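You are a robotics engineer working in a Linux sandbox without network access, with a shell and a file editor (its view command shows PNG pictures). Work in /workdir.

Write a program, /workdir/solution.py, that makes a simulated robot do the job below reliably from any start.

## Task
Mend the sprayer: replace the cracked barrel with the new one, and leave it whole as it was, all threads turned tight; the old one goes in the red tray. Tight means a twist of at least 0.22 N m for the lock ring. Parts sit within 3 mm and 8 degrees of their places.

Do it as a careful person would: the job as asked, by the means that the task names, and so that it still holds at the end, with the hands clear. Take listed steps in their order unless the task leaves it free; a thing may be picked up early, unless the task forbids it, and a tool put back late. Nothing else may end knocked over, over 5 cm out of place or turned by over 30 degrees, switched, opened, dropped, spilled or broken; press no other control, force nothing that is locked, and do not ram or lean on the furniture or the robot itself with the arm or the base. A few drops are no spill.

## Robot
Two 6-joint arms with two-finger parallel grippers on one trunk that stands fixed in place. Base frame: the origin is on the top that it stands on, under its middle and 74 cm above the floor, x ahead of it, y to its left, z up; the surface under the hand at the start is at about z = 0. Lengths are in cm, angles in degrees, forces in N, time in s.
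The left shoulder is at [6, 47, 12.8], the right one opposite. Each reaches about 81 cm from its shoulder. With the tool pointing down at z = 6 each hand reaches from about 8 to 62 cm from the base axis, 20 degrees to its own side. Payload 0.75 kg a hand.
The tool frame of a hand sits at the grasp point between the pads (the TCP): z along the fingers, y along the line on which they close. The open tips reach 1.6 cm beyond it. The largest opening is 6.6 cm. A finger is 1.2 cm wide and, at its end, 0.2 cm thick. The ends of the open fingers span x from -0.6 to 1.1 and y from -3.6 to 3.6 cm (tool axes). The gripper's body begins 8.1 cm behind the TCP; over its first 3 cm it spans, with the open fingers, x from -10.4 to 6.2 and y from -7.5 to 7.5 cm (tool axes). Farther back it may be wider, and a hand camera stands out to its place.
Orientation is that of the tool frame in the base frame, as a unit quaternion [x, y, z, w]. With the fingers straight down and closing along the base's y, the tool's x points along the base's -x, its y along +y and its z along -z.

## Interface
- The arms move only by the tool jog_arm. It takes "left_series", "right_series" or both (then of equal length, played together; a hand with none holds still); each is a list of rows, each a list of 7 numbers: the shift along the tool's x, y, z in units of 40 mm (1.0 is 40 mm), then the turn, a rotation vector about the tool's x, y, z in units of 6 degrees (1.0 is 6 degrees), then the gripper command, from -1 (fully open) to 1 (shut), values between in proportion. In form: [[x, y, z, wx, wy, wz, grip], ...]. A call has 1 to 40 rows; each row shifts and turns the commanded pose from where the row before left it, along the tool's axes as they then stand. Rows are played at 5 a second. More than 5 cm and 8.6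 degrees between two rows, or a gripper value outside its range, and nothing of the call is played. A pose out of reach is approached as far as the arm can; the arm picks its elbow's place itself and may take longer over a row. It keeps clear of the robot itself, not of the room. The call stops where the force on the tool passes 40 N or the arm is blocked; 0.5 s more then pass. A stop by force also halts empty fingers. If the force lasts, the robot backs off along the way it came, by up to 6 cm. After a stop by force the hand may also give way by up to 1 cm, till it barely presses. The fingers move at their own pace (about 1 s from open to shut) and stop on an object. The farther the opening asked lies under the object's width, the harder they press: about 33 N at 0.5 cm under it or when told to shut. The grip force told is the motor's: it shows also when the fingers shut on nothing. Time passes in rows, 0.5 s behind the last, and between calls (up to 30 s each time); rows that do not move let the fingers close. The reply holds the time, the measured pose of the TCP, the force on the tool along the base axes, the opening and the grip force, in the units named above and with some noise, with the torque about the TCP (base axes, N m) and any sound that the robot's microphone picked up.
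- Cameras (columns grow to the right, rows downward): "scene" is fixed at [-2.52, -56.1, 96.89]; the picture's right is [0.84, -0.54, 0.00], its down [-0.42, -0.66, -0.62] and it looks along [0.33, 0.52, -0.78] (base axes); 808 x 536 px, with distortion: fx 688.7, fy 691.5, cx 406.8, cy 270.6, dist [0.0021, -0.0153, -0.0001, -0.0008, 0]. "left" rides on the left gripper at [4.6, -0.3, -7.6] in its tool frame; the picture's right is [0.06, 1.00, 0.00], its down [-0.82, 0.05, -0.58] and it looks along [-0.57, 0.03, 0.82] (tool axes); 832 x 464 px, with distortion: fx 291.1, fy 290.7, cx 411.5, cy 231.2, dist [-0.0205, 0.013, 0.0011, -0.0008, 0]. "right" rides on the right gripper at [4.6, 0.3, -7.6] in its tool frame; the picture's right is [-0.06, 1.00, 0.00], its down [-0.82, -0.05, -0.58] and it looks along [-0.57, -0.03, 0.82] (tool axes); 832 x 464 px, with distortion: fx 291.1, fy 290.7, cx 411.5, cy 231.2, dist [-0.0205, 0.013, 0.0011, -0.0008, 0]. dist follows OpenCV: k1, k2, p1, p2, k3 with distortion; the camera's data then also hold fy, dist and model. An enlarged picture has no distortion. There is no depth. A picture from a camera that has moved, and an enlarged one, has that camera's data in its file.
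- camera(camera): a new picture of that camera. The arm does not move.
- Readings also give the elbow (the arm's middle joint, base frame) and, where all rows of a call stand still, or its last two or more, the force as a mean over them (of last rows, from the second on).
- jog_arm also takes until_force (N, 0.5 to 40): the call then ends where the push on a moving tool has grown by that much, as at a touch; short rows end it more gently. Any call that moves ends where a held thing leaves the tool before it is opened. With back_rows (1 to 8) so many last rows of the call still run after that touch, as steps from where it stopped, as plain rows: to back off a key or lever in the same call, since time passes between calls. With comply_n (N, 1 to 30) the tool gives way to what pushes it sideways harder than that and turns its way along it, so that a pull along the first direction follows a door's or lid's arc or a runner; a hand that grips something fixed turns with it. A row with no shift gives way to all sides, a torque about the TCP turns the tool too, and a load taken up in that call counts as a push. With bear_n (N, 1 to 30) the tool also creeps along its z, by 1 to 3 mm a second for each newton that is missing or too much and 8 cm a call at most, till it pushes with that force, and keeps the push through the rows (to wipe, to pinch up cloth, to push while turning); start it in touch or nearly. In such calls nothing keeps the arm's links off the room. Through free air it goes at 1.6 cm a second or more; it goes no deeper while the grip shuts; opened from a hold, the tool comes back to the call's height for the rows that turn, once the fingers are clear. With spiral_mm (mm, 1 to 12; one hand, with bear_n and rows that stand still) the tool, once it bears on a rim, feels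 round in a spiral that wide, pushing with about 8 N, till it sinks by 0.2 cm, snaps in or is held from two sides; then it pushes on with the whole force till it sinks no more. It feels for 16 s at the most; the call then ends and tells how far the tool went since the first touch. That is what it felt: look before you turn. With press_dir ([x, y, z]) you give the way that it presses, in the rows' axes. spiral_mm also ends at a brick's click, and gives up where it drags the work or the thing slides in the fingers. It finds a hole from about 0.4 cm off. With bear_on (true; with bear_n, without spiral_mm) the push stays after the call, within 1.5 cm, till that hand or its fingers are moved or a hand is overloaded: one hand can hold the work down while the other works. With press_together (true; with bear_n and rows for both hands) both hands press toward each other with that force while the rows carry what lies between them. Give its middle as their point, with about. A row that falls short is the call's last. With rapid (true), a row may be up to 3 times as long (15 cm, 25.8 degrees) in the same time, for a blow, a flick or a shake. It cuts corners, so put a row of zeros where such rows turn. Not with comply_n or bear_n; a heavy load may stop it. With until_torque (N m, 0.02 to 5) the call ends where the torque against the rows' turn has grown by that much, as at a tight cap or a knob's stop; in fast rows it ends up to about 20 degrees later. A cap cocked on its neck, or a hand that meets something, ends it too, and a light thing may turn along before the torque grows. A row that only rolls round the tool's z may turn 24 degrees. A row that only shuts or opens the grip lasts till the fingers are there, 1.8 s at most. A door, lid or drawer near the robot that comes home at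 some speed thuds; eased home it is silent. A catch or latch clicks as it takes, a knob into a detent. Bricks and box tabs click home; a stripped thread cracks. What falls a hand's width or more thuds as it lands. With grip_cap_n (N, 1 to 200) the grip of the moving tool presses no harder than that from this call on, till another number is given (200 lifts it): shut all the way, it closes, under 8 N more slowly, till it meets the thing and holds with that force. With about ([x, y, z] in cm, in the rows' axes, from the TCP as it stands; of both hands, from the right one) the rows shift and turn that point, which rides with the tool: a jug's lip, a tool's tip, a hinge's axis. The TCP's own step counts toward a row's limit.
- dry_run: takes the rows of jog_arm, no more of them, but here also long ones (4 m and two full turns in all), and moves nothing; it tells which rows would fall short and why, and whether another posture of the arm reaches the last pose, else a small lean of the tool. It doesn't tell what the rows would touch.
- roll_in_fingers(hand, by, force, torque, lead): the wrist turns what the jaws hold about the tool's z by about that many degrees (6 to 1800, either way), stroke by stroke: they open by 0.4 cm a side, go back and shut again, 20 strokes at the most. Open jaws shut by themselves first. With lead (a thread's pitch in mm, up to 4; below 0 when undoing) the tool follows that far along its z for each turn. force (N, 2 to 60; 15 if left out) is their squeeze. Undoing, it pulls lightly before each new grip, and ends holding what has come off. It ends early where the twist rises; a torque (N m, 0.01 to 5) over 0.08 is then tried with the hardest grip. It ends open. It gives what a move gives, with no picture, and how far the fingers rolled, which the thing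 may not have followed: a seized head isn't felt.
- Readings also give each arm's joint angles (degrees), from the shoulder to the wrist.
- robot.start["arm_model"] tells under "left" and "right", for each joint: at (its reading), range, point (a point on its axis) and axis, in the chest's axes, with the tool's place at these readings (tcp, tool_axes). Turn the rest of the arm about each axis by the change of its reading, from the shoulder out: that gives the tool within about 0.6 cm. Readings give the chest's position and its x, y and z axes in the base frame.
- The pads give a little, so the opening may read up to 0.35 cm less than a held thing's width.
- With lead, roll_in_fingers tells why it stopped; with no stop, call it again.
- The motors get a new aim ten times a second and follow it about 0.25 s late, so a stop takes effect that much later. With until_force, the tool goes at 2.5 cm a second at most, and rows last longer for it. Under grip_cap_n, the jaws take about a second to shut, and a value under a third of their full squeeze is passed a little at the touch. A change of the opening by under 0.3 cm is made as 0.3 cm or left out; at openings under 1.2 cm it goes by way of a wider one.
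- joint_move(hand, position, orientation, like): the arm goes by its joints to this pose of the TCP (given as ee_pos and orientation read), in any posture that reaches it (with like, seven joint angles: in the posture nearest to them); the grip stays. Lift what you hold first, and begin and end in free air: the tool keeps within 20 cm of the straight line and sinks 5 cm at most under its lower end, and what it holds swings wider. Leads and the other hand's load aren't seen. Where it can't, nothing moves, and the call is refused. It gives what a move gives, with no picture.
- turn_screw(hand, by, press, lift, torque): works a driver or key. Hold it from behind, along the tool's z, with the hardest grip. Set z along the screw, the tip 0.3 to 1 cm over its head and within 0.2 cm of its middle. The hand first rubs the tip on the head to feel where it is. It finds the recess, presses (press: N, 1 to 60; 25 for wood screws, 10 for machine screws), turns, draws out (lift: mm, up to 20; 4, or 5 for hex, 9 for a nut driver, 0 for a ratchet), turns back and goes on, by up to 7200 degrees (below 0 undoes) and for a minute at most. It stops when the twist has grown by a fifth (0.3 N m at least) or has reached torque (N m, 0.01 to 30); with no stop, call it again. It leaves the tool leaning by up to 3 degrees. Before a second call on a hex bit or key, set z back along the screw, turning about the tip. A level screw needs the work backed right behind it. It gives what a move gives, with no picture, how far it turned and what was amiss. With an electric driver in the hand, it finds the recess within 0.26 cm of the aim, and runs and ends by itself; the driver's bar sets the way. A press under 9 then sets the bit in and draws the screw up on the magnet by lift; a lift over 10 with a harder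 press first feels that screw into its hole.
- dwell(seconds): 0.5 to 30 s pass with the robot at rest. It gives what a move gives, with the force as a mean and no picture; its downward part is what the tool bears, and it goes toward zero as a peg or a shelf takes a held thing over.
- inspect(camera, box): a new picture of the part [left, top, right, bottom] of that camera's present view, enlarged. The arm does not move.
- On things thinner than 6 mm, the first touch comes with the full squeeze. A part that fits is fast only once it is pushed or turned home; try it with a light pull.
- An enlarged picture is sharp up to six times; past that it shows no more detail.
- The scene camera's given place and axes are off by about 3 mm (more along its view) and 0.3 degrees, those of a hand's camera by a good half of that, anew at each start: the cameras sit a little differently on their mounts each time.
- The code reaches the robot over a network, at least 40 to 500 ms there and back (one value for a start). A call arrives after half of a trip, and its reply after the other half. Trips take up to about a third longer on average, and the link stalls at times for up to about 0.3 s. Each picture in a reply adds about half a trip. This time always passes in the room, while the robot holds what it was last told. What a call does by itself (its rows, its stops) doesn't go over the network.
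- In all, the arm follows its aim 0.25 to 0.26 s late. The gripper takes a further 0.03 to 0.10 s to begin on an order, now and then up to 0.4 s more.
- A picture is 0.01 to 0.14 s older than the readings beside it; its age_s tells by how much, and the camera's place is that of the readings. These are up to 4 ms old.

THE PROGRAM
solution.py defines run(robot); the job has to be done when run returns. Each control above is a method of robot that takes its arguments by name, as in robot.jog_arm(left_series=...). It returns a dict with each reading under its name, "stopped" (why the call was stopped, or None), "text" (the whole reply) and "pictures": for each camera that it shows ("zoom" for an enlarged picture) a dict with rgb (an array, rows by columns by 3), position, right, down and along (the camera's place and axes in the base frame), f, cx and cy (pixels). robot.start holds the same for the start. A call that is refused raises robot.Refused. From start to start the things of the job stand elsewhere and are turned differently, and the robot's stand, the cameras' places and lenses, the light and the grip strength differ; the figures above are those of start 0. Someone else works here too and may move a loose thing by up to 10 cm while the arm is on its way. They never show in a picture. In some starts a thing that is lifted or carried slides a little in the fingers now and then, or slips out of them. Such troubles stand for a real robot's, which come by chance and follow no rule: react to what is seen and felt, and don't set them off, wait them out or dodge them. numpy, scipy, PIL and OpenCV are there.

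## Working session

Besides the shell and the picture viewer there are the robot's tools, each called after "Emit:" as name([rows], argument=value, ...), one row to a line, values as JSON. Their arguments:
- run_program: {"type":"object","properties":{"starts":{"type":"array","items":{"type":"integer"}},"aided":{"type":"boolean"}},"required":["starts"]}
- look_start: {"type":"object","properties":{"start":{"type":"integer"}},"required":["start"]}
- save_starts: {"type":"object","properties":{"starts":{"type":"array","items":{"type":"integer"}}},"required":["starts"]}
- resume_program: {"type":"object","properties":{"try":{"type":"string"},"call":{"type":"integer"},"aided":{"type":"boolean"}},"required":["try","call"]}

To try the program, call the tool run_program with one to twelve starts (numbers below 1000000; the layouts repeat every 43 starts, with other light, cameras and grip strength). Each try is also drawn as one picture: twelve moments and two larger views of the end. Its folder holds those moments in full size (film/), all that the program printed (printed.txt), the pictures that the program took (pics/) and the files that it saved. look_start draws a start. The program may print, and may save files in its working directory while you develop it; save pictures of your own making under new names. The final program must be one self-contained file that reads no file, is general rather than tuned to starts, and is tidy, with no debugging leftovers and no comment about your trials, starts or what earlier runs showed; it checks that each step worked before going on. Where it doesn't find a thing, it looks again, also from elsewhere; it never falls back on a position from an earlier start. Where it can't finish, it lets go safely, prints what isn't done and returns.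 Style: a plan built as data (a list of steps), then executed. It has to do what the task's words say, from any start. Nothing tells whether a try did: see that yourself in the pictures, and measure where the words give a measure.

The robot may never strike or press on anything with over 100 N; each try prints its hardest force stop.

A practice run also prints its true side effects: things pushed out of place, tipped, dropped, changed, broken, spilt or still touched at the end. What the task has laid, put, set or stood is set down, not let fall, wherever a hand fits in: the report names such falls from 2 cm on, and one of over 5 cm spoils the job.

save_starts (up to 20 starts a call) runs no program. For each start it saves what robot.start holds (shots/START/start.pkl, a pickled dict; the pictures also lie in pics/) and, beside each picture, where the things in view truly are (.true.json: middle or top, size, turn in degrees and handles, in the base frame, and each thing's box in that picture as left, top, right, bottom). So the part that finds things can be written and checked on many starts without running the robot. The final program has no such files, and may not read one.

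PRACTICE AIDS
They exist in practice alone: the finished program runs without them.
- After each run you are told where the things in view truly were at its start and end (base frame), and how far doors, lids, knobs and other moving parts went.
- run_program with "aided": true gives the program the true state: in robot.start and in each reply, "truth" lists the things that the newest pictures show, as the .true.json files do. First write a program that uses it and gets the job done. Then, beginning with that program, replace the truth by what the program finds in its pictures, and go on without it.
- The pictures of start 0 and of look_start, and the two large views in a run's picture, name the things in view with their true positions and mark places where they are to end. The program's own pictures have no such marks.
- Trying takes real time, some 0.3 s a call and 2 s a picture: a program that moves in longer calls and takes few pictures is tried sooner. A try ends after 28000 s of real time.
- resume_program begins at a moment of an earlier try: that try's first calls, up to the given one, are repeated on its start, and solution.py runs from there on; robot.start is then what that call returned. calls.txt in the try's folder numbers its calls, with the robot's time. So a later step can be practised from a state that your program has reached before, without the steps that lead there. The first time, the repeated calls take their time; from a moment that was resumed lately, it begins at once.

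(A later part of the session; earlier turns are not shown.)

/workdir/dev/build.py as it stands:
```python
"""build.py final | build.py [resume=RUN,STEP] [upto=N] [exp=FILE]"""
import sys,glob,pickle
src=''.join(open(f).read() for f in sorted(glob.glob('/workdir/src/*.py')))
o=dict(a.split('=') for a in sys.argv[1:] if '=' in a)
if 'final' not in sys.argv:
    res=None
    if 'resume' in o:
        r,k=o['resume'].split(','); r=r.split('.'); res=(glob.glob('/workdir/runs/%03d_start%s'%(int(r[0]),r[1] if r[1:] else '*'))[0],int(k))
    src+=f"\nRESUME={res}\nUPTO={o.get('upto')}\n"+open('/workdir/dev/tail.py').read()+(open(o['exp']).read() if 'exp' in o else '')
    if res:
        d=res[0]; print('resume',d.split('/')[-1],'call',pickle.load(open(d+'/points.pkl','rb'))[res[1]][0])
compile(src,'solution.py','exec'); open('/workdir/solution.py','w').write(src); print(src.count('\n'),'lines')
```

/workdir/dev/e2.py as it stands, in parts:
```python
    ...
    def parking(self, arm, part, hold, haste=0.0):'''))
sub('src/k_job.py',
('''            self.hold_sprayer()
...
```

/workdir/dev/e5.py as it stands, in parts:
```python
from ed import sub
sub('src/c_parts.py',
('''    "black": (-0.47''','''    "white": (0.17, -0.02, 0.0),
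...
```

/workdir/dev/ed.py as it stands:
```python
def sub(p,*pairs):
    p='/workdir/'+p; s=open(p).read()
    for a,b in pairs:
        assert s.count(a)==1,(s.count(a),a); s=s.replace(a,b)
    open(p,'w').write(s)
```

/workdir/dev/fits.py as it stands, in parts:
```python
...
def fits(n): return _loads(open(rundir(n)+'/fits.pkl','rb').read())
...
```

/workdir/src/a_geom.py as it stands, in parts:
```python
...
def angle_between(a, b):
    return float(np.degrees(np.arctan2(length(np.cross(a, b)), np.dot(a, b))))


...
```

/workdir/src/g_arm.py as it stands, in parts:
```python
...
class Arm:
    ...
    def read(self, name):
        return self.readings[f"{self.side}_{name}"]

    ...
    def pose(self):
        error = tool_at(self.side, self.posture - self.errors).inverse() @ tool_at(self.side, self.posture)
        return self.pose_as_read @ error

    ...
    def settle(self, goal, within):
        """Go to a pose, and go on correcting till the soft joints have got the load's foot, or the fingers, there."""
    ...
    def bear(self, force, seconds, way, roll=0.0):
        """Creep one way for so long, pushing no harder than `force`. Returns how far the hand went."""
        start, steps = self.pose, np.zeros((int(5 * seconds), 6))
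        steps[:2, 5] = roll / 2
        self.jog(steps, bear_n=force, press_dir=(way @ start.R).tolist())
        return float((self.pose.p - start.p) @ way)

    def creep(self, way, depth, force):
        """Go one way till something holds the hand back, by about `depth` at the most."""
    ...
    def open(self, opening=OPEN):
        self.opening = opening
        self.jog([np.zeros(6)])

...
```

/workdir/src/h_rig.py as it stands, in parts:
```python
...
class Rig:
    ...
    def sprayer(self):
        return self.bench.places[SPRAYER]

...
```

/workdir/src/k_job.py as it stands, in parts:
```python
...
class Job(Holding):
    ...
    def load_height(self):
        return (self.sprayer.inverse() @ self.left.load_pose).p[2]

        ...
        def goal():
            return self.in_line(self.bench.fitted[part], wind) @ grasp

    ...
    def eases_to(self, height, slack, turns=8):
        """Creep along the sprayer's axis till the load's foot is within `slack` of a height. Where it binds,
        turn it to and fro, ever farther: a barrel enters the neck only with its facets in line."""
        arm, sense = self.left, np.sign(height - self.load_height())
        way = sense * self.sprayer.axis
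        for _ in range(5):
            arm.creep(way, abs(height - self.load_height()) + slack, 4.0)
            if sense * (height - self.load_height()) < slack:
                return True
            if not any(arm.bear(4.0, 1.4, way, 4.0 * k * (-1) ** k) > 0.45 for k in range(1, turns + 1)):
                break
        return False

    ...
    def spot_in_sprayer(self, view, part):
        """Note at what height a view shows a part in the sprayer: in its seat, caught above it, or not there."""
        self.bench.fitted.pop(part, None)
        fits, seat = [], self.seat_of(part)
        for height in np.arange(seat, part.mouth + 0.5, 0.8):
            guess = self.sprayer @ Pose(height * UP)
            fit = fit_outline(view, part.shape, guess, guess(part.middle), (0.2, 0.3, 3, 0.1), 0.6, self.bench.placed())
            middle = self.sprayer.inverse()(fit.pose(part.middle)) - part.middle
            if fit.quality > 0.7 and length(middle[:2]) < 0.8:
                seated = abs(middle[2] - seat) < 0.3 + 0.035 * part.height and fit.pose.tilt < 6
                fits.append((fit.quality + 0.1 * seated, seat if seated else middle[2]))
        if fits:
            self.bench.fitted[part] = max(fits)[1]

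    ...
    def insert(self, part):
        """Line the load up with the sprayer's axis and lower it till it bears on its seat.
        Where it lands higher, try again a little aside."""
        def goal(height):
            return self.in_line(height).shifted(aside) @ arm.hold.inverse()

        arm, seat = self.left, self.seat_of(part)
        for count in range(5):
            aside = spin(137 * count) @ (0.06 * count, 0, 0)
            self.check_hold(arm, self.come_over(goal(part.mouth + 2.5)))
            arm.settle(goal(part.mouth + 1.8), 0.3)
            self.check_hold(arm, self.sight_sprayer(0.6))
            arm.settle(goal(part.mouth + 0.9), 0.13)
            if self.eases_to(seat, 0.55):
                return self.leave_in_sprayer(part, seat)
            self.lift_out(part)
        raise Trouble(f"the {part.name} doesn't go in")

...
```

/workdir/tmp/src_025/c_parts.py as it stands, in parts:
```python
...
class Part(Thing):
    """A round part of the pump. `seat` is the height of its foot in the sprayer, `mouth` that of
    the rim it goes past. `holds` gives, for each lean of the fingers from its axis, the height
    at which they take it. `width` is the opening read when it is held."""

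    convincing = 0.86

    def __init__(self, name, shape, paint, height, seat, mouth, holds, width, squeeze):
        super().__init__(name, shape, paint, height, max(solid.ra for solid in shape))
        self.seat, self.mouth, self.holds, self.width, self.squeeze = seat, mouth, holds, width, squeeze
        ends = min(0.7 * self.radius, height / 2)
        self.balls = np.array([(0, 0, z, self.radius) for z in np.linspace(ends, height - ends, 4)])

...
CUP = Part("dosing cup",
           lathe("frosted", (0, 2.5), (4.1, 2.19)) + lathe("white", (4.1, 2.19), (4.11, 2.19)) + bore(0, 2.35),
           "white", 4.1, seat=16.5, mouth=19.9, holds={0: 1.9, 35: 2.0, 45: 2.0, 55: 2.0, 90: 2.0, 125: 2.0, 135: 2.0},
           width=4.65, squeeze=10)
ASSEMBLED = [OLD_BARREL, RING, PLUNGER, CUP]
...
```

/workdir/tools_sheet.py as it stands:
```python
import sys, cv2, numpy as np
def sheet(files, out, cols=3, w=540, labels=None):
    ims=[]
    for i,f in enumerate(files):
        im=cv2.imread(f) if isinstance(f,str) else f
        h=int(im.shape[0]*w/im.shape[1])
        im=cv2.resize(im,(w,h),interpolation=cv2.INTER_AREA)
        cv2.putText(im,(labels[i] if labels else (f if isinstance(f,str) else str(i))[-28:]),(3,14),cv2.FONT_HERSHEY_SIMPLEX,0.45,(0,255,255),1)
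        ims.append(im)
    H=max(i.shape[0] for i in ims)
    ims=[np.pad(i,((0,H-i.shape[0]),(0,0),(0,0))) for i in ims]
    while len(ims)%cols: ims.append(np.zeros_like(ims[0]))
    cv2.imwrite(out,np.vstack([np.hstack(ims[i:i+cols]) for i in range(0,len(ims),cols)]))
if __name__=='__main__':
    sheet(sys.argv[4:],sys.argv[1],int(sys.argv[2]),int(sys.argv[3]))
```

```bash
cd /workdir && for p in "plunger" "lock ring" "new barrel"; do echo "== $p"; grep -h "spot $p" runs/02[57]_start*/trace.txt | sed -E 's/q0\.[0-6][0-9] h[0-9.]+ t[0-9]+; //g' | cut -c1-200; done
```

```text
== plunger
274  500.5   spot plunger 10.9 q0.95 h11.11 t2; q0.95 h11.25 t3; q0.90 h11.43 t2; q0.83 h11.52 t3; TRUE [18.0, 8.4, 15.4] y-71 t0
274  529.0   spot plunger 10.9 q0.92 h11.25 t1; q0.99 h11.32 t1; q0.95 h11.39 t2; q0.95 h11.47 t3; TRUE [22.2, 9.0, 15.4] y-82 t0
280  548.8   spot plunger 10.9 q0.87 h11.30 t1; q0.85 h11.36 t2; q0.91 h11.41 t2; q0.84 h11.51 t2; TRUE [14.4, 6.9, 15.4] y-75 t0
269  494.9   spot plunger 10.9 q1.00 h11.28 t2; q1.00 h11.34 t3; q1.00 h11.42 t3; q1.00 h11.48 t4; TRUE [17.5, 9.0, 15.4] y-86 t0
271  553.5   spot plunger 10.9 q0.98 h11.25 t2; q0.94 h11.27 t3; q0.99 h11.41 t4; q1.00 h11.53 t4; TRUE [20.5, 4.9, 15.4] y-93 t0
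315  559.9   spot plunger 10.9 q0.92 h11.19 t2; q0.98 h11.37 t3; q0.96 h11.46 t3; q0.95 h11.53 t4; TRUE [13.3, 7.2, 15.4] y-77 t0
269  507.8   spot plunger 10.9 q1.00 h11.15 t2; q1.00 h11.21 t2; q1.00 h11.30 t2; q1.00 h11.41 t3; TRUE [27.7, 13.4, 15.4] y-101 t0
286  584.6   spot plunger 10.9 q0.83 h11.31 t3; q0.83 h11.35 t3; q0.87 h11.41 t3; q0.86 h11.47 t3; TRUE [22.3, 8.4, 15.4] y-94 t0
278  517.5   spot plunger 10.9 q0.94 h11.12 t3; q0.97 h11.23 t4; q0.97 h11.31 t4; q0.97 h11.39 t4; TRUE [13.0, 6.7, 15.4] y-11 t0
268  594.9   spot plunger 10.9 q1.00 h11.06 t1; q1.00 h11.14 t2; q1.00 h11.25 t3; q1.00 h11.39 t4; TRUE [31.2, 15.1, 15.4] y-144 t0
271  499.2   spot plunger 10.9 q0.99 h11.23 t3; q1.00 h11.33 t3; q1.00 h11.42 t4; q1.00 h11.53 t5; TRUE [22.3, 4.7, 15.4] y-91 t0
273  483.0   spot plunger 10.9 q0.99 h11.03 t3; q1.00 h11.09 t3; q1.00 h11.22 t3; q1.00 h11.29 t4; TRUE [28.0, 12.5, 15.4] y-99 t0
274  507.8   spot plunger 10.9 q0.98 h11.03 t1; q0.98 h11.09 t1; q0.99 h11.22 t3; q0.99 h11.36 t4; TRUE [12.9, 5.6, 15.4] y-11 t0
293  542.4   spot plunger 10.9 q0.95 h11.09 t2; q0.99 h11.22 t3; q0.96 h11.33 t3; q0.99 h11.40 t4; TRUE [26.0, 10.4, 15.4] y-125 t0
310  573.2   spot plunger 10.9 q1.00 h11.13 t3; q1.00 h11.20 t3; q1.00 h11.26 t4; q1.00 h11.36 t4; TRUE [13.4, 2.5, 15.4] y-90 t0
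399  708.9   spot plunger 10.9 q1.00 h11.18 t2; q0.99 h11.24 t2; q0.99 h11.30 t2; q1.00 h11.41 t3; TRUE [26.5, 10.2, 15.4] y-91 t0
275  477.0   spot plunger 10.9 q0.99 h11.11 t3; q0.99 h11.18 t3; q0.99 h11.25 t4; q0.96 h11.33 t4; TRUE [39.8, 20.1, 15.4] y-84 t0
277  511.1   spot plunger 10.9 q0.89 h11.12 t2; q0.94 h11.22 t3; q0.96 h11.33 t3; q0.97 h11.39 t3; TRUE [22.2, 9.3, 15.4] y-87 t0
270  525.5   spot plunger 10.9 q0.99 h11.22 t2; q1.00 h11.28 t2; q0.98 h11.40 t2; q0.94 h11.53 t3; TRUE [26.5, 12.6, 15.4] y-75 t0
278  501.5   spot plunger 10.9 q0.95 h11.12 t1; q0.99 h11.19 t2; q0.98 h11.27 t3; q0.94 h11.44 t4; TRUE [12.6, 6.8, 15.4] y-88 t0
270  474.6   spot plunger 10.9 q0.91 h11.17 t2; q0.99 h11.29 t2; q0.99 h11.36 t3; TRUE [23.6, 11.1, 15.4] y-83 t0
275  554.4   spot plunger 10.9 q0.99 h11.24 t2; q0.99 h11.32 t2; q0.95 h11.45 t3; q0.94 h11.54 t3; TRUE [18.5, 9.2, 15.4] y-66 t0
282  545.4   spot plunger 10.9 q0.94 h11.10 t2; q0.94 h11.17 t2; q0.99 h11.26 t3; q0.98 h11.37 t3; TRUE [15.3, 7.1, 15.4] y-78 t0
271  557.1   spot plunger 10.9 q0.99 h11.13 t3; q0.99 h11.28 t3; q0.99 h11.38 t4; q0.99 h11.44 t4; TRUE [23.3, 3.1, 15.5] y-126 t1
== lock ring
205  382.6   spot lock ring 15.2 q0.92 h15.34 t0; q0.90 h15.40 t0; q0.87 h15.47 t1; TRUE [18.0, 8.5, 16.5] y-75 t0
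205  401.6   spot lock ring 15.2 q0.96 h15.31 t1; q0.89 h15.40 t1; q0.88 h15.51 t2; TRUE [22.1, 9.0, 16.5] y-94 t0
213  422.2   spot lock ring 15.2 q0.93 h15.35 t1; q0.87 h15.46 t2; q0.91 h15.54 t2; TRUE [14.2, 6.8, 16.5] y-85 t0
200  372.3   spot lock ring 15.2 q0.92 h15.38 t1; q0.90 h15.43 t1; q0.91 h15.47 t1; TRUE [17.5, 8.8, 16.5] y-100 t0
202  422.1   spot lock ring 15.2 q0.94 h15.38 t0; q0.95 h15.46 t1; q0.93 h15.50 t1; TRUE [20.4, 5.0, 16.5] y-119 t0
246  444.3   spot lock ring 15.2 q0.95 h15.36 t2; q0.91 h15.44 t2; q0.80 h15.54 t1; TRUE [13.0, 7.1, 16.5] y-102 t0
198  381.8   spot lock ring 15.2 q0.95 h15.38 t2; q0.93 h15.43 t2; q0.90 h15.49 t2; TRUE [27.4, 13.4, 16.5] y-107 t0
207  436.1   spot lock ring 15.2 q0.93 h15.31 t1; q0.89 h15.38 t1; q0.87 h15.50 t2; TRUE [21.7, 8.8, 16.5] y-132 t0
209  397.3   spot lock ring 15.2 q0.85 h15.46 t2; q0.87 h15.52 t2; q0.87 h15.57 t3; TRUE [12.7, 6.8, 16.5] y-44 t1
197  445.7   spot lock ring 15.2 q0.93 h15.39 t1; q0.86 h15.57 t2; q0.84 h15.62 t2; TRUE [31.3, 15.3, 16.5] y-165 t0
197  370.3   spot lock ring 15.2 q0.96 h15.31 t1; q0.88 h15.40 t0; q0.89 h15.49 t1; TRUE [21.9, 4.8, 16.5] y-128 t0
202  367.0   spot lock ring 15.2 q0.92 h15.36 t1; q0.89 h15.42 t1; TRUE [27.8, 12.6, 16.5] y-110 t0
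205  391.9   spot lock ring 15.2 q0.97 h15.35 t4; q0.93 h15.45 t4; q0.89 h15.56 t3; TRUE [12.8, 5.9, 16.6] y-42 t1
224  420.9   spot lock ring 15.2 q0.97 h15.35 t0; q0.92 h15.38 t1; TRUE [25.8, 10.7, 16.5] y121 t0
196  363.8   spot lock ring 15.2 q0.97 h15.33 t1; q0.89 h15.44 t0; q0.89 h15.51 t1; TRUE [13.4, 2.6, 16.5] y-112 t0
327  586.0   spot lock ring 15.2 q0.96 h15.42 t2; q0.92 h15.55 t2; q0.91 h15.58 t3; TRUE [25.9, 10.2, 16.5] y-88 t0
203  359.6   spot lock ring 15.2 q0.98 h15.37 t1; q0.95 h15.43 t1; q0.92 h15.48 t1; TRUE [39.1, 20.0, 16.5] y-85 t0
207  390.1   spot lock ring 15.2 q0.94 h15.34 t1; q0.93 h15.36 t1; q0.91 h15.41 t1; TRUE [22.1, 9.1, 16.5] y-114 t0
200  396.6   spot lock ring 15.2 q0.92 h15.37 t1; q0.93 h15.44 t1; q0.91 h15.49 t2; TRUE [26.6, 12.7, 16.5] y-105 t0
200  372.3   spot lock ring 15.2 q0.97 h15.19 t2; q0.91 h15.29 t2; q0.76 h15.50 t1; TRUE [11.2, 6.8, 16.5] y-79 t0
199  357.6   spot lock ring 15.2 q0.97 h15.35 t1; q0.90 h15.53 t2; q0.87 h15.58 t2; TRUE [23.3, 10.9, 16.5] y-72 t0
200  412.6   spot lock ring 15.2 q0.94 h15.31 t0; q0.90 h15.38 t1; q0.89 h15.51 t2; TRUE [17.6, 8.9, 16.5] y-80 t0
208  410.5   spot lock ring 15.2 q0.90 h15.35 t2; q0.89 h15.48 t2; TRUE [15.0, 6.9, 16.5] y-70 t0
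202  415.3   spot lock ring 15.2 q0.92 h15.41 t2; q0.90 h15.48 t2; TRUE [22.9, 3.6, 16.5] y-144 t0
== new barrel
185  346.1   spot new barrel 7.3 q0.96 h7.38 t2; q1.00 h7.44 t1; q0.74 h8.18 t1; TRUE [18.0, 8.4, 12.6] y45 t0
182  361.5   spot new barrel 7.3 q1.00 h7.40 t1; q1.00 h7.48 t1; q0.82 h8.13 t2; TRUE [22.1, 9.1, 12.6] y36 t0
184  373.3   spot new barrel 7.3 q0.95 h7.36 t1; q0.99 h7.45 t1; q0.86 h7.93 t2; TRUE [14.3, 6.9, 12.6] y-39 t0
178  332.2   spot new barrel 7.3 q0.99 h7.48 t0; q1.00 h7.53 t0; q1.00 h7.59 t0; TRUE [17.4, 8.8, 12.6] y33 t0
182  383.9   spot new barrel 7.3 q1.00 h7.41 t0; q1.00 h7.46 t0; q0.96 h7.60 t0; TRUE [20.4, 4.9, 12.6] y145 t0
206  374.3   spot new barrel 7.3 q0.90 h7.35 t1; q0.96 h7.44 t1; TRUE [13.1, 7.2, 12.6] y103 t0
177  342.8   spot new barrel 7.3 q1.00 h7.32 t1; q1.00 h7.37 t1; TRUE [27.3, 13.3, 12.6] y53 t0
181  383.7   spot new barrel 7.3 q0.95 h7.37 t2; q1.00 h7.49 t2; TRUE [21.4, 8.8, 12.6] y178 t0
188  360.2   spot new barrel 7.3 q0.96 h7.29 t2; q0.99 h7.39 t1; TRUE [12.6, 7.0, 12.6] y80 t0
176  403.5   spot new barrel 7.3 q1.00 h7.42 t1; q1.00 h7.48 t0; TRUE [31.2, 15.5, 12.6] y-19 t0
176  334.5   spot new barrel 7.3 q1.00 h7.46 t0; q1.00 h7.53 t0; q0.97 h7.62 t0; TRUE [22.0, 4.8, 12.6] y-39 t0
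181  331.6   spot new barrel 7.3 q0.99 h7.34 t1; q1.00 h7.40 t1; TRUE [27.8, 12.6, 12.6] y-88 t0
184  359.6   spot new barrel 7.3 q0.99 h7.42 t2; q0.99 h7.48 t2; q1.00 h7.54 t1; TRUE [12.8, 6.0, 12.7] y162 t1
182  349.7   spot new barrel 7.3 q1.00 h7.39 t1; q1.00 h7.44 t1; TRUE [26.5, 10.5, 12.6] y-126 t0
176  329.6   spot new barrel 7.3 q0.99 h7.39 t1; q1.00 h7.46 t1; q1.00 h7.53 t0; TRUE [13.3, 2.7, 12.6] y144 t0
307  550.4   spot new barrel 7.3 q1.00 h7.45 t1; q1.00 h7.50 t1; q1.00 h7.55 t1; TRUE [25.9, 10.3, 12.6] y151 t0
183  328.1   spot new barrel 7.3 q0.99 h7.37 t1; q1.00 h7.43 t1; TRUE [39.2, 20.0, 12.6] y67 t0
186  349.7   spot new barrel 7.3 q1.00 h7.47 t0; q1.00 h7.53 t0; q0.99 h7.74 t3; TRUE [22.0, 9.3, 12.6] y33 t0
179  362.7   spot new barrel 7.3 q1.00 h7.45 t0; q1.00 h7.51 t0; q1.00 h7.55 t0; TRUE [26.7, 12.7, 12.6] y75 t0
181  336.7   spot new barrel 7.3 q0.95 h7.35 t2; q0.99 h7.43 t1; q0.79 h8.14 t1; TRUE [11.2, 6.7, 12.6] y164 t0
179  328.3   spot new barrel 7.3 q1.00 h7.45 t0; q1.00 h7.51 t0; TRUE [23.4, 11.0, 12.6] y-139 t0
180  372.0   spot new barrel 7.3 q0.99 h7.45 t0; q0.99 h7.52 t0; TRUE [17.6, 9.0, 12.6] y-60 t0
188  375.5   spot new barrel 7.3 q1.00 h7.40 t1; q1.00 h7.48 t1; TRUE [15.0, 7.0, 12.6] y104 t0
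182  377.9   spot new barrel 7.3 q1.00 h7.37 t1; q1.00 h7.41 t1; TRUE [22.8, 3.7, 12.6] y2 t0
```

```bash
cd /workdir/dev && python3 - <<'E'
from ed import sub
sub('src/c_parts.py',
('''    """A round part of the pump. `seat` is the height of its foot in the sprayer, `mouth` that of
    the rim it goes past. `holds` gives, for each lean of the fingers from its axis, the height
    at which they take it. `width` is the opening read when it is held."""
''','''    """A round part of the pump. `seat` is the height of its foot in the sprayer, `mouth` that of the rim
    it goes past, and `gate` that at which the fit gets close, if it is lower. In its seat it is seen to lean
    by less than `askew`. `holds` gives, for each lean of the fingers from its axis, the height at which
    they take it. `width` is the opening read when it is held."""
'''),
('''seat, mouth, holds, width, squeeze):
''','''seat, mouth, holds, width, squeeze, gate=None, askew=6.0):
'''),
('''        ends = min(0.7''','''        self.gate, self.askew = gate or mouth, askew
        ends = min(0.7'''),
('width=4.65, squeeze=10)','width=4.65, squeeze=10, gate=17.2, askew=2.8)'))
sub('src/k_job.py',
('''        arm, sense = self.left, np.sign(height - self.load_height())
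        way = sense * self.sprayer.axis
        for _ in range(5):
            arm.creep(way, abs(height - self.load_height()) + slack, 4.0)
            if sense * (height - self.load_height()) < slack:
                return True
            if not any(arm.bear(4.0, 1.4, way, 4.0 * k * (-1) ** k) > 0.45 for k in range(1, turns + 1)):
                break
''','''        def arrived():
            return sense * (height - self.load_height()) < slack

        arm, sense = self.left, np.sign(height - self.load_height())
        way = sense * self.sprayer.axis
        for _ in range(5):
            arm.creep(way, abs(height - self.load_height()) + slack, 4.0)
            if arrived():
                return True
            if not any(arm.bear(4.0, 1.4, way, 4.0 * k * (-1) ** k) > 0.45 or arrived() for k in range(1, turns + 1)):
                break
'''),
('and fit.pose.tilt < 6','and fit.pose.tilt < part.askew'),
('arm.settle(goal(part.mouth + 0.9), 0.13)','arm.settle(goal(part.gate + 0.9), 0.13)'))
E
cd /workdir && awk 'length>120' src/*.py; cd dev && python3 build.py resume=27.104,11
```

```text
resume 027_start104 call 244
2115 lines
```

```bash
cd /workdir/dev && sed -n 1,30p fits.py; cat load.py | head -30
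```

```text
"""fits.py RUN [call numbers...] [-full] -> tmp/a.png overlays of the fits"""
from load import *
RESUME=None;UPTO=None
exec(open('/workdir/dev/tail.py').read()); fit_outline=_fo; Bench.hunt=_hunt
def rundir(n):
    n=str(n).split('.'); return glob.glob('/workdir/runs/%03d_start%s'%(int(n[0]),n[1] if n[1:] else '*'))[0]
def calls(n): return {c[0]:c for c in pickle.load(open(rundir(n)+'/calls.pkl','rb'))}
def fits(n): return _loads(open(rundir(n)+'/fits.pkl','rb').read())
def picture(C,k):
    p=dict(list(C[k][3]['pictures'].values())[0]); p['rgb']=cv2.imdecode(p['rgb'],1); return p
def view_of(C,f):
    v=View(picture(C,f['n'])); v.pose=f['cam']; b=cv2.imdecode(f['blocked'],0).astype(np.float32); b[b==255]=1e3; v.blocked_at=b; return v
if __name__=='__main__':
    n=sys.argv[1]; ks=[int(a) for a in sys.argv[2:] if a[0]!='-']; C=calls(n); ims=[];labels=[]
    full='-full' in sys.argv; W=660 if full or '-big' in sys.argv else 400
    for f in fits(n):
        if ks and f['n'] not in ks: continue
        ims.append(draw(view_of(C,f),[(f['shape'],f['fit'].pose)],crop=not full,size=W,others=f['others'])); labels.append('%d q%.2f s%.2f'%(f['n'],f['fit'].quality,f['fit'].share))
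    sheet(ims,'/workdir/tmp/a.png',min(len(ims),3 if W>400 else 5),W,labels); print(len(ims))
import glob,pickle,sys,json,time
sys.path.insert(0,'/workdir')
def source(upto='z'):
    return ''.join(open(f).read() for f in sorted(glob.glob('/workdir/src/*.py')) if f.split('/')[-1][0]<=upto)
open('/workdir/tmp/all.py','w').write(source())
exec(compile(source(),'/workdir/tmp/all.py','exec'))
np.set_printoptions(precision=2,suppress=True,linewidth=170)
from tools_sheet import sheet
def log(n): return pickle.load(open(glob.glob(f'/workdir/runs/{n:03d}_*')[0]+'/log.pkl','rb'))
def start(s): return pickle.load(open(f'/workdir/shots/{s}/start.pkl','rb'))
def truths(s):
    T={}
    for c in('scene','left','right'):
        for t in json.load(open(f'/workdir/shots/{s}/pics/000_{c}.true.json'))['things']: T[t['name']]=t
    return T
def draw(view,items,crop=True,size=540,others=()):
    im=view.rgb[:,:,::-1].copy(); m=view.blocked_at<999; im[m]=im[m]//4*3+np.array([40,0,0],np.uint8)
    E=[Edges(view,s,p,others,step=.2) for s,p in items]; px=np.vstack([e.pixels for e in E]+[np.zeros((0,2))])
    lo,hi=(px.min(0),px.max(0)) if crop and len(px) else (np.zeros(2),view.size)
    mid=(lo+hi)/2; w=max(hi[0]-lo[0],(hi[1]-lo[1])*1.33)*(1.15 if crop else 1)+8; k=size/w
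    M=np.array([[k,0,size/2-k*mid[0]],[0,k,size*.375-k*mid[1]]]); im=cv2.warpAffine(im,M,(size,int(size*.75)),flags=cv2.INTER_CUBIC)
    for u in px@M[:,:2].T+M[:,2]: cv2.circle(im,(int(u[0]*8),int(u[1]*8)),7 if crop else 4,(0,255,0),-1,cv2.LINE_AA,3)
    return im
def truth(e,name):
    for t in e['truth'] or []:
        if t['name']==name: return t
def qof(st,h): return np.delete(st[h+'_joint angles'],2)*MIRRORS[h]
def tool(st,h): return Pose(st[h+'_ee_pos'],Rotation.from_quat(st[h+'_orientation']).as_matrix())
def draw2(view,shape,pose,size=540,others=()):
    im=view.rgb[:,:,::-1].copy(); im=(255*(im/255.)**.7).astype(np.uint8)
```

Emit:
resume_program(try="027_start104", call=244, aided=true)

```text
start 104: the program ran to its end; ended at 549 s after 60 calls; force stops 0; side effects: none; picture: runs/030_start104/film.png
truly, at the start (base frame, cm): hand sprayer middle [30.2, -5.1, 7.9], turned -98.0 degrees; barrel middle [35.1, -21.7, 5.3], turned -139.0 degrees; dosing cup middle [30.2, -5.0, 18.5], turned -98.0 degrees; lock ring middle [30.2, -5.0, 15.9], turned -98.0 degrees; scrap top [20.3, 15.9, 0.4], turned -81.0 degrees; trap funnel middle [22.9, -35.0, 2.2], turned -90.0 degrees; leaflet middle [53.2, 2.2, 13.3], turned -85.0 degrees; trap roof middle [38.4, -35.0, 0.9], turned -90.0 degrees; red tray middle [20.3, 15.9, 1.2], turned -81.0 degrees
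truly, at the end (base frame, cm): hand sprayer middle [29.2, -5.6, 7.9], turned -96.0 degrees; dosing cup middle [29.2, -5.5, 18.5], turned -96.0 degrees; lock ring middle [29.2, -5.4, 15.9], turned -118.0 degrees; cracked barrel middle [20.4, 15.9, 5.7], turned -36.0 degrees; scrap top [20.3, 15.9, 0.4], turned -81.0 degrees; trap bucket middle [29.4, -50.0, 4.3], turned -90.0 degrees; trap funnel middle [22.9, -35.0, 2.2], turned -90.0 degrees; trap roof middle [38.4, -35.0, 0.9], turned -90.0 degrees; leaflet middle [56.5, -50.0, 13.3], turned -90.0 degrees; lure basket middle [23.9, -67.5, 2.2], turned -90.0 degrees; red tray middle [20.3, 15.9, 1.2], turned -81.0 degrees
```

```bash
cd /workdir && grep -nE "STEP|bear|settle|spot|hold q|TROUBLE|PRINT" runs/030_start104/trace.txt | cut -c1-220 | head -60
```

```text
1:244  445.8  === STEP 11 put in the plunger real 854 s
9:248  452.6    settle L 1 calls off [-0.06 -0.01  0.04] 0.2
11:251  455.6    settle L 1 calls off [-0.04 -0.02  0.01] 0.1
16:255  463.5    hold q0.86 s0.71 /1 foot [0.21 0.07 8.85] axis [ -1.06   0.27 -57.29] mid [14.32  3.05 25.75] TRUE [13.3, 2.6, 25.9] y-92 t1 h 21.20
17:257  466.6    settle L 2 calls off [ 0.17 -0.13  0.03] 0.1
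19:258  466.6    hold q0.83 s0.71 /10 foot [0.2  0.04 8.87] axis [ -1.1    0.43 -57.29] mid [14.64  2.81 24.26] TRUE [13.6, 2.4, 24.4] y-92 t1 h 19.72
20:261  470.8    settle L 3 calls off [-0.03  0.05  0.01] 0.4
22:263  476.8     bear L [4.00 4.00] 4.54 [14.33  3.05 22.48] w2.69 F[  3.  -16.2   4.1] tw-0.00 q6 1.1
23:264  480.8     bear L [4.00 3.45] 2.13 [14.26  3.18 20.35] w2.69 F[  3.5 -15.    7.9] tw-0.02 q6 1.1
24:265  483.4     bear L [4.00 2.12] -0.00 [14.25  3.19 20.35] w2.69 F[  2.8 -11.7   7.6] tw0.01 q6 1.1
27:268  486.7   spot plunger 10.9 q0.99 h11.12 t2; q0.99 h11.21 t3; q1.00 h11.29 t3; q1.00 h11.41 t4; q0.26 h13.66 t1; q0.18 h15.14 t2; q0.21 h15.67 t1; q0.20 h16.39 t1; q0.23 h17.48 t2; q0.20 h18.01 t2; TRUE [13.5, 2.5,
28:268  486.7  PRINT done: put in the plunger
29:268  486.7  === STEP 12 put on the dosing cup real 948 s
37:272  493.5    settle L 1 calls off [-0.02  0.1  -0.03] 0.3
39:275  496.4    settle L 1 calls off [-0.03 -0.01  0.02] 0.1
44:279  505.6    hold q0.91 s0.65 /1 foot [0.07 0.1  2.56] axis [ -0.81   0.59 -57.29] mid [14.6   2.81 24.95] TRUE [13.5, 2.4, 24.9] y-94 t1 h 22.86
45:280  507.2    settle L 1 calls off [ 0.01 -0.09 -0.43] 0.7
47:281  507.2    hold q0.94 s0.67 /1 foot [0.08 0.07 2.65] axis [ -1.06   0.44 -57.29] mid [14.55  2.84 23.27] TRUE [13.5, 2.4, 23.2] y-94 t1 h 21.17
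48:282  509.2    settle L 1 calls off [ 0.06  0.04 -0.02] 0.1
50:284  512.9     bear L [4.00 2.33] 1.10 [14.45  3.04 19.32] w4.65 F[  2.  -13.9   7.8] tw-0.01 q6 0.8
51:285  515.1     bear L [4.00 1.64] 0.02 [14.45  3.04 19.31] w4.65 F[  2.3 -12.    8.4] tw-0.04 q6 0.8
54:288  518.1   spot dosing cup 16.5 q0.95 h16.48 t1; q0.96 h16.50 t1; q0.95 h16.52 t1; q0.49 h18.09 t2; q0.42 h19.53 t5; TRUE [13.5, 2.5, 18.5] y-94 t0
55:288  518.1  PRINT done: put on the dosing cup
56:288  518.1  === STEP 13 slide the sprayer back real 1032 s
67:298  538.4  PRINT done: slide the sprayer back
68:298  538.4  === STEP 14 see that the cracked barrel is still in the tray real 1072 s
78:303  546.0  PRINT done: see that the cracked barrel is still in the tray
79:303  546.0  === STEP 15 take the hands clear real 1079 s
81:304  549.4  PRINT done: take the hands clear
```

```bash
cd /workdir/dev && cat > r27.py <<'E'
from fits import *
for d in sorted(glob.glob('/workdir/runs/02[57]_start*')+glob.glob('/workdir/runs/03*_start*')):
    n=d.split('/')[-1].replace('_start','.'); F=fits(n)
    for l in open(d+'/trace.txt'):
        if 'spot dosing cup' in l:
            k=int(l.split()[0]); C=[f['fit'] for f in F if f['n']==k and len(f['shape'])==len(CUP.shape) and f['args'] and f['args'][2]==0.6]
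            g=[f['guess'] for f in F if f['n']==k and len(f['shape'])==len(CUP.shape) and f['args'] and f['args'][2]==0.6][0]
            print(n,'sprayer tilt %.1f'%g.tilt,' | '.join('q%.2f abs %.1f rel %.1f'%(c.quality,c.pose.tilt,angle_between(c.pose.axis,g.axis)) for c in C if c.quality>.7), l.split('TRUE')[1].strip())
E
python3 r27.py
```

```text
025.43 sprayer tilt 0.3 q0.92 abs 0.8 rel 0.5 | q0.91 abs 0.8 rel 0.5 [18.0, 8.3, 18.5] y-74 t0
025.46 sprayer tilt 0.4 q0.94 abs 1.1 rel 0.7 | q0.94 abs 1.1 rel 0.7 [22.3, 9.0, 18.5] y-85 t0
025.47 sprayer tilt 0.7 q0.94 abs 1.3 rel 0.7 | q0.96 abs 1.3 rel 0.7 | q0.90 abs 1.3 rel 0.7 [14.4, 6.8, 18.5] y-70 t0
025.50 sprayer tilt 0.3 q0.95 abs 1.0 rel 0.8 | q0.95 abs 1.0 rel 0.8 | q0.95 abs 1.0 rel 0.8 [17.5, 8.9, 18.5] y-87 t0
025.52 sprayer tilt 0.1 q0.95 abs 0.6 rel 0.7 | q0.95 abs 0.6 rel 0.6 | q0.94 abs 0.6 rel 0.6 [20.6, 4.9, 18.5] y-93 t0
025.54 sprayer tilt 0.5 q0.93 abs 1.3 rel 0.9 | q0.91 abs 1.3 rel 0.9 [13.4, 7.2, 18.5] y-76 t0
025.56 sprayer tilt 0.3 q0.98 abs 0.9 rel 0.7 | q0.99 abs 0.9 rel 0.7 [27.6, 13.4, 18.5] y-101 t0
025.57 sprayer tilt 0.7 q0.93 abs 6.8 rel 6.2 | q0.80 abs 3.6 rel 3.0 | q0.73 abs 0.5 rel 0.3 [22.4, 8.0, 18.8] y-102 t6
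025.57 sprayer tilt 0.4 q0.93 abs 0.9 rel 1.0 | q0.94 abs 0.9 rel 1.0 | q0.81 abs 2.1 rel 2.0 [22.3, 8.4, 18.5] y-103 t0
025.58 sprayer tilt 0.5 q0.96 abs 0.9 rel 1.3 | q0.95 abs 0.9 rel 1.3 [12.8, 6.8, 18.5] y-15 t0
025.59 sprayer tilt 0.2 q0.94 abs 0.9 rel 0.7 | q0.94 abs 1.0 rel 0.8 | q0.86 abs 3.8 rel 4.0 [31.1, 15.1, 18.5] y-138 t0
025.61 sprayer tilt 0.4 q0.94 abs 1.1 rel 1.0 | q0.94 abs 1.1 rel 1.0 | q0.79 abs 2.7 rel 2.6 [22.3, 4.7, 18.5] y-99 t0
025.62 sprayer tilt 0.1 q0.97 abs 0.8 rel 0.7 | q0.95 abs 0.8 rel 0.7 | q0.70 abs 0.7 rel 0.6 [28.2, 12.5, 18.5] y-99 t0
027.101 sprayer tilt 0.6 q0.95 abs 0.7 rel 1.1 | q0.95 abs 0.7 rel 1.2 | q0.95 abs 0.7 rel 1.2 [12.8, 5.8, 18.5] y-11 t0
027.103 sprayer tilt 0.7 q0.97 abs 1.4 rel 0.7 | q0.97 abs 1.4 rel 0.7 | q0.97 abs 1.4 rel 0.7 [25.9, 10.3, 18.5] y-124 t0
027.104 sprayer tilt 1.2 q0.94 abs 4.4 rel 3.3 | q0.93 abs 4.5 rel 3.3 | q0.84 abs 3.0 rel 2.2 [13.3, 2.8, 18.8] y-95 t6
027.87 sprayer tilt 0.7 q0.96 abs 1.5 rel 0.9 | q0.96 abs 1.5 rel 0.9 | q0.96 abs 1.5 rel 0.9 [26.5, 10.2, 18.5] y-95 t0
027.88 sprayer tilt 0.3 q0.96 abs 0.9 rel 0.8 | q0.95 abs 1.0 rel 0.9 [39.9, 20.1, 18.5] y-54 t0
027.89 sprayer tilt 0.3 q0.97 abs 0.9 rel 0.6 | q0.96 abs 0.9 rel 0.7 | q0.96 abs 1.0 rel 0.7 [22.3, 9.1, 18.5] y-89 t0
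027.91 sprayer tilt 0.2 q0.96 abs 0.7 rel 0.6 | q0.98 abs 0.7 rel 0.6 | q0.97 abs 0.7 rel 0.6 [26.6, 12.6, 18.5] y-76 t0
027.92 sprayer tilt 0.7 q0.96 abs 1.0 rel 0.7 | q0.96 abs 1.0 rel 0.7 | q0.98 abs 1.1 rel 0.7 [12.6, 6.8, 18.5] y-89 t0
027.94 sprayer tilt 0.2 q0.96 abs 0.7 rel 0.8 | q0.96 abs 0.8 rel 0.9 [23.6, 11.0, 18.5] y-84 t0
027.96 sprayer tilt 0.6 q0.93 abs 1.3 rel 0.9 | q0.93 abs 1.3 rel 0.9 | q0.93 abs 1.2 rel 0.9 [18.5, 9.2, 18.5] y-66 t0
027.97 sprayer tilt 0.3 q0.93 abs 1.1 rel 0.8 | q0.93 abs 1.1 rel 0.8 | q0.93 abs 1.1 rel 0.8 [15.3, 7.0, 18.5] y-77 t0
027.98 sprayer tilt 0.8 q0.97 abs 1.3 rel 0.7 | q0.96 abs 1.2 rel 0.7 [23.4, 3.2, 18.5] y-126 t0
030.104 sprayer tilt 0.6 q0.95 abs 1.5 rel 0.9 | q0.96 abs 1.4 rel 0.8 | q0.95 abs 1.4 rel 0.8 [13.5, 2.5, 18.5] y-94 t0
```

```bash
cd /workdir/dev && cat > r28.py <<'E'
import glob,re,sys
for d in sorted(glob.glob('/workdir/runs/%s_start*'%sys.argv[1])):
    L=open(d+'/trace.txt').read().split('\n'); out=[]; part=None
    for i,l in enumerate(L):
        m=re.search(r'insert (.*)',l)
        if m: part=m.group(1)
        m=re.search(r'hold q.*foot \[\s*(\S+)\s+(\S+)\s+(\S+)\s*\].*mid \[\s*(\S+)\s+(\S+)\s+(\S+)\s*\] TRUE \[(\S+), (\S+), (\S+)\]',l)
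        if m: foot=float(m.group(3)); dz=float(m.group(6))-float(m.group(9))
        m=re.search(r'bear L.*\[\s*(\S+)\s+(\S+)\s+(\S+)\s*\] w',l)
        if m: z=float(m.group(3))
        if part and 'open L' in l:
            seat={'plunger':10.9,'new barrel':7.3,'lock ring':15.2,'dosing cup':16.5}[part]
            out.append('%s %+.2f (dz %+.2f)'%(part[-6:],z-foot-seat,dz)); part=None
    print(d.split('/')[-1],' '.join(out))
E
python3 r28.py "02[57]"
```

```text
025_start43 barrel -0.15 (dz -0.12) k ring +0.10 (dz +0.05) lunger -0.22 (dz -0.26) ng cup -0.10 (dz -0.03)
025_start46 barrel -0.25 (dz -0.22) k ring +0.00 (dz +0.06) lunger -0.22 (dz -0.23) ng cup -0.12 (dz -0.09)
025_start47 barrel -0.33 (dz -0.36) k ring +0.01 (dz +0.05) lunger +0.13 (dz -0.34) ng cup -0.15 (dz -0.20)
025_start50 barrel +0.08 (dz +0.05) k ring +0.18 (dz +0.19) lunger +0.02 (dz +0.01) ng cup -0.07 (dz -0.01)
025_start52 barrel -0.21 (dz -0.11) k ring +0.07 (dz +0.10) lunger -0.20 (dz -0.23) ng cup -0.14 (dz -0.11)
025_start54 barrel -0.19 (dz -0.19) k ring +0.05 (dz +0.09) lunger +0.05 (dz -0.23) ng cup -0.13 (dz -0.09)
025_start56 barrel -0.07 (dz -0.11) k ring +0.10 (dz +0.13) lunger -0.14 (dz -0.17) ng cup -0.13 (dz -0.08)
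025_start57 barrel -0.32 (dz -0.45) k ring -0.01 (dz -0.07) lunger -0.23 (dz -0.37) ng cup -0.04 (dz -0.27) ng cup -0.09 (dz -0.24)
025_start58 barrel -0.27 (dz -0.31) k ring -0.01 (dz +0.04) lunger -0.20 (dz -0.50) ng cup +0.01 (dz -0.21)
025_start59 barrel -0.04 (dz +0.01) k ring +0.19 (dz +0.23) lunger +0.30 (dz -0.23) ng cup -0.17 (dz -0.01)
025_start61 barrel -0.03 (dz +0.03) k ring +0.27 (dz +0.30) lunger +0.65 (dz -0.05) ng cup +0.08 (dz +0.10)
025_start62 barrel -0.27 (dz -0.22) k ring +0.03 (dz +0.04) lunger -0.14 (dz -0.28) ng cup -0.18 (dz -0.11)
027_start101 barrel -0.12 (dz -0.21) k ring +0.12 (dz -0.02) lunger -0.35 (dz -0.43) ng cup +0.05 (dz -0.22)
027_start103 barrel +0.13 (dz +0.05) k ring +0.29 (dz +0.28) lunger +0.61 (dz -0.06) ng cup +0.28 (dz +0.11)
027_start104 barrel +0.15 (dz +0.00) k ring +0.22 (dz +0.29) lunger +0.57 (dz -0.11) ng cup +0.27 (dz +0.10)
027_start87 barrel -0.12 (dz +0.05) k ring +0.28 (dz +0.20) lunger +0.26 (dz -0.05) ng cup +0.01 (dz +0.06)
027_start88 barrel -0.16 (dz -0.10) k ring +0.06 (dz +0.08) lunger -0.21 (dz -0.21) ng cup -0.10 (dz -0.11)
027_start89 barrel -0.02 (dz +0.02) k ring +0.19 (dz +0.22) lunger -0.10 (dz -0.04) ng cup -0.07 (dz -0.04)
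027_start91 barrel -0.21 (dz -0.12) k ring +0.08 (dz +0.05) lunger -0.16 (dz -0.15) ng cup -0.20 (dz -0.16)
027_start92 barrel -0.19 (dz -0.21) k ring -0.02 (dz -0.08) lunger -0.31 (dz -0.28) ng cup -0.22 (dz -0.14)
027_start94 barrel -0.11 (dz +0.02) k ring +0.13 (dz +0.22) lunger -0.11 (dz -0.16) ng cup +0.10 (dz +0.06)
027_start96 barrel -0.15 (dz -0.11) k ring +0.09 (dz +0.13) lunger -0.14 (dz -0.17) ng cup -0.08 (dz -0.07)
027_start97 barrel -0.08 (dz -0.15) k ring +0.05 (dz +0.12) lunger -0.10 (dz -0.20) ng cup -0.17 (dz -0.07)
027_start98 barrel +0.05 (dz +0.05) k ring +0.16 (dz +0.20) lunger +0.43 (dz -0.04) ng cup +0.12 (dz +0.11)
```

```bash
cd /workdir/dev && cp -r ../src ../tmp/src_031 && python3 build.py
```

```text
2115 lines
```

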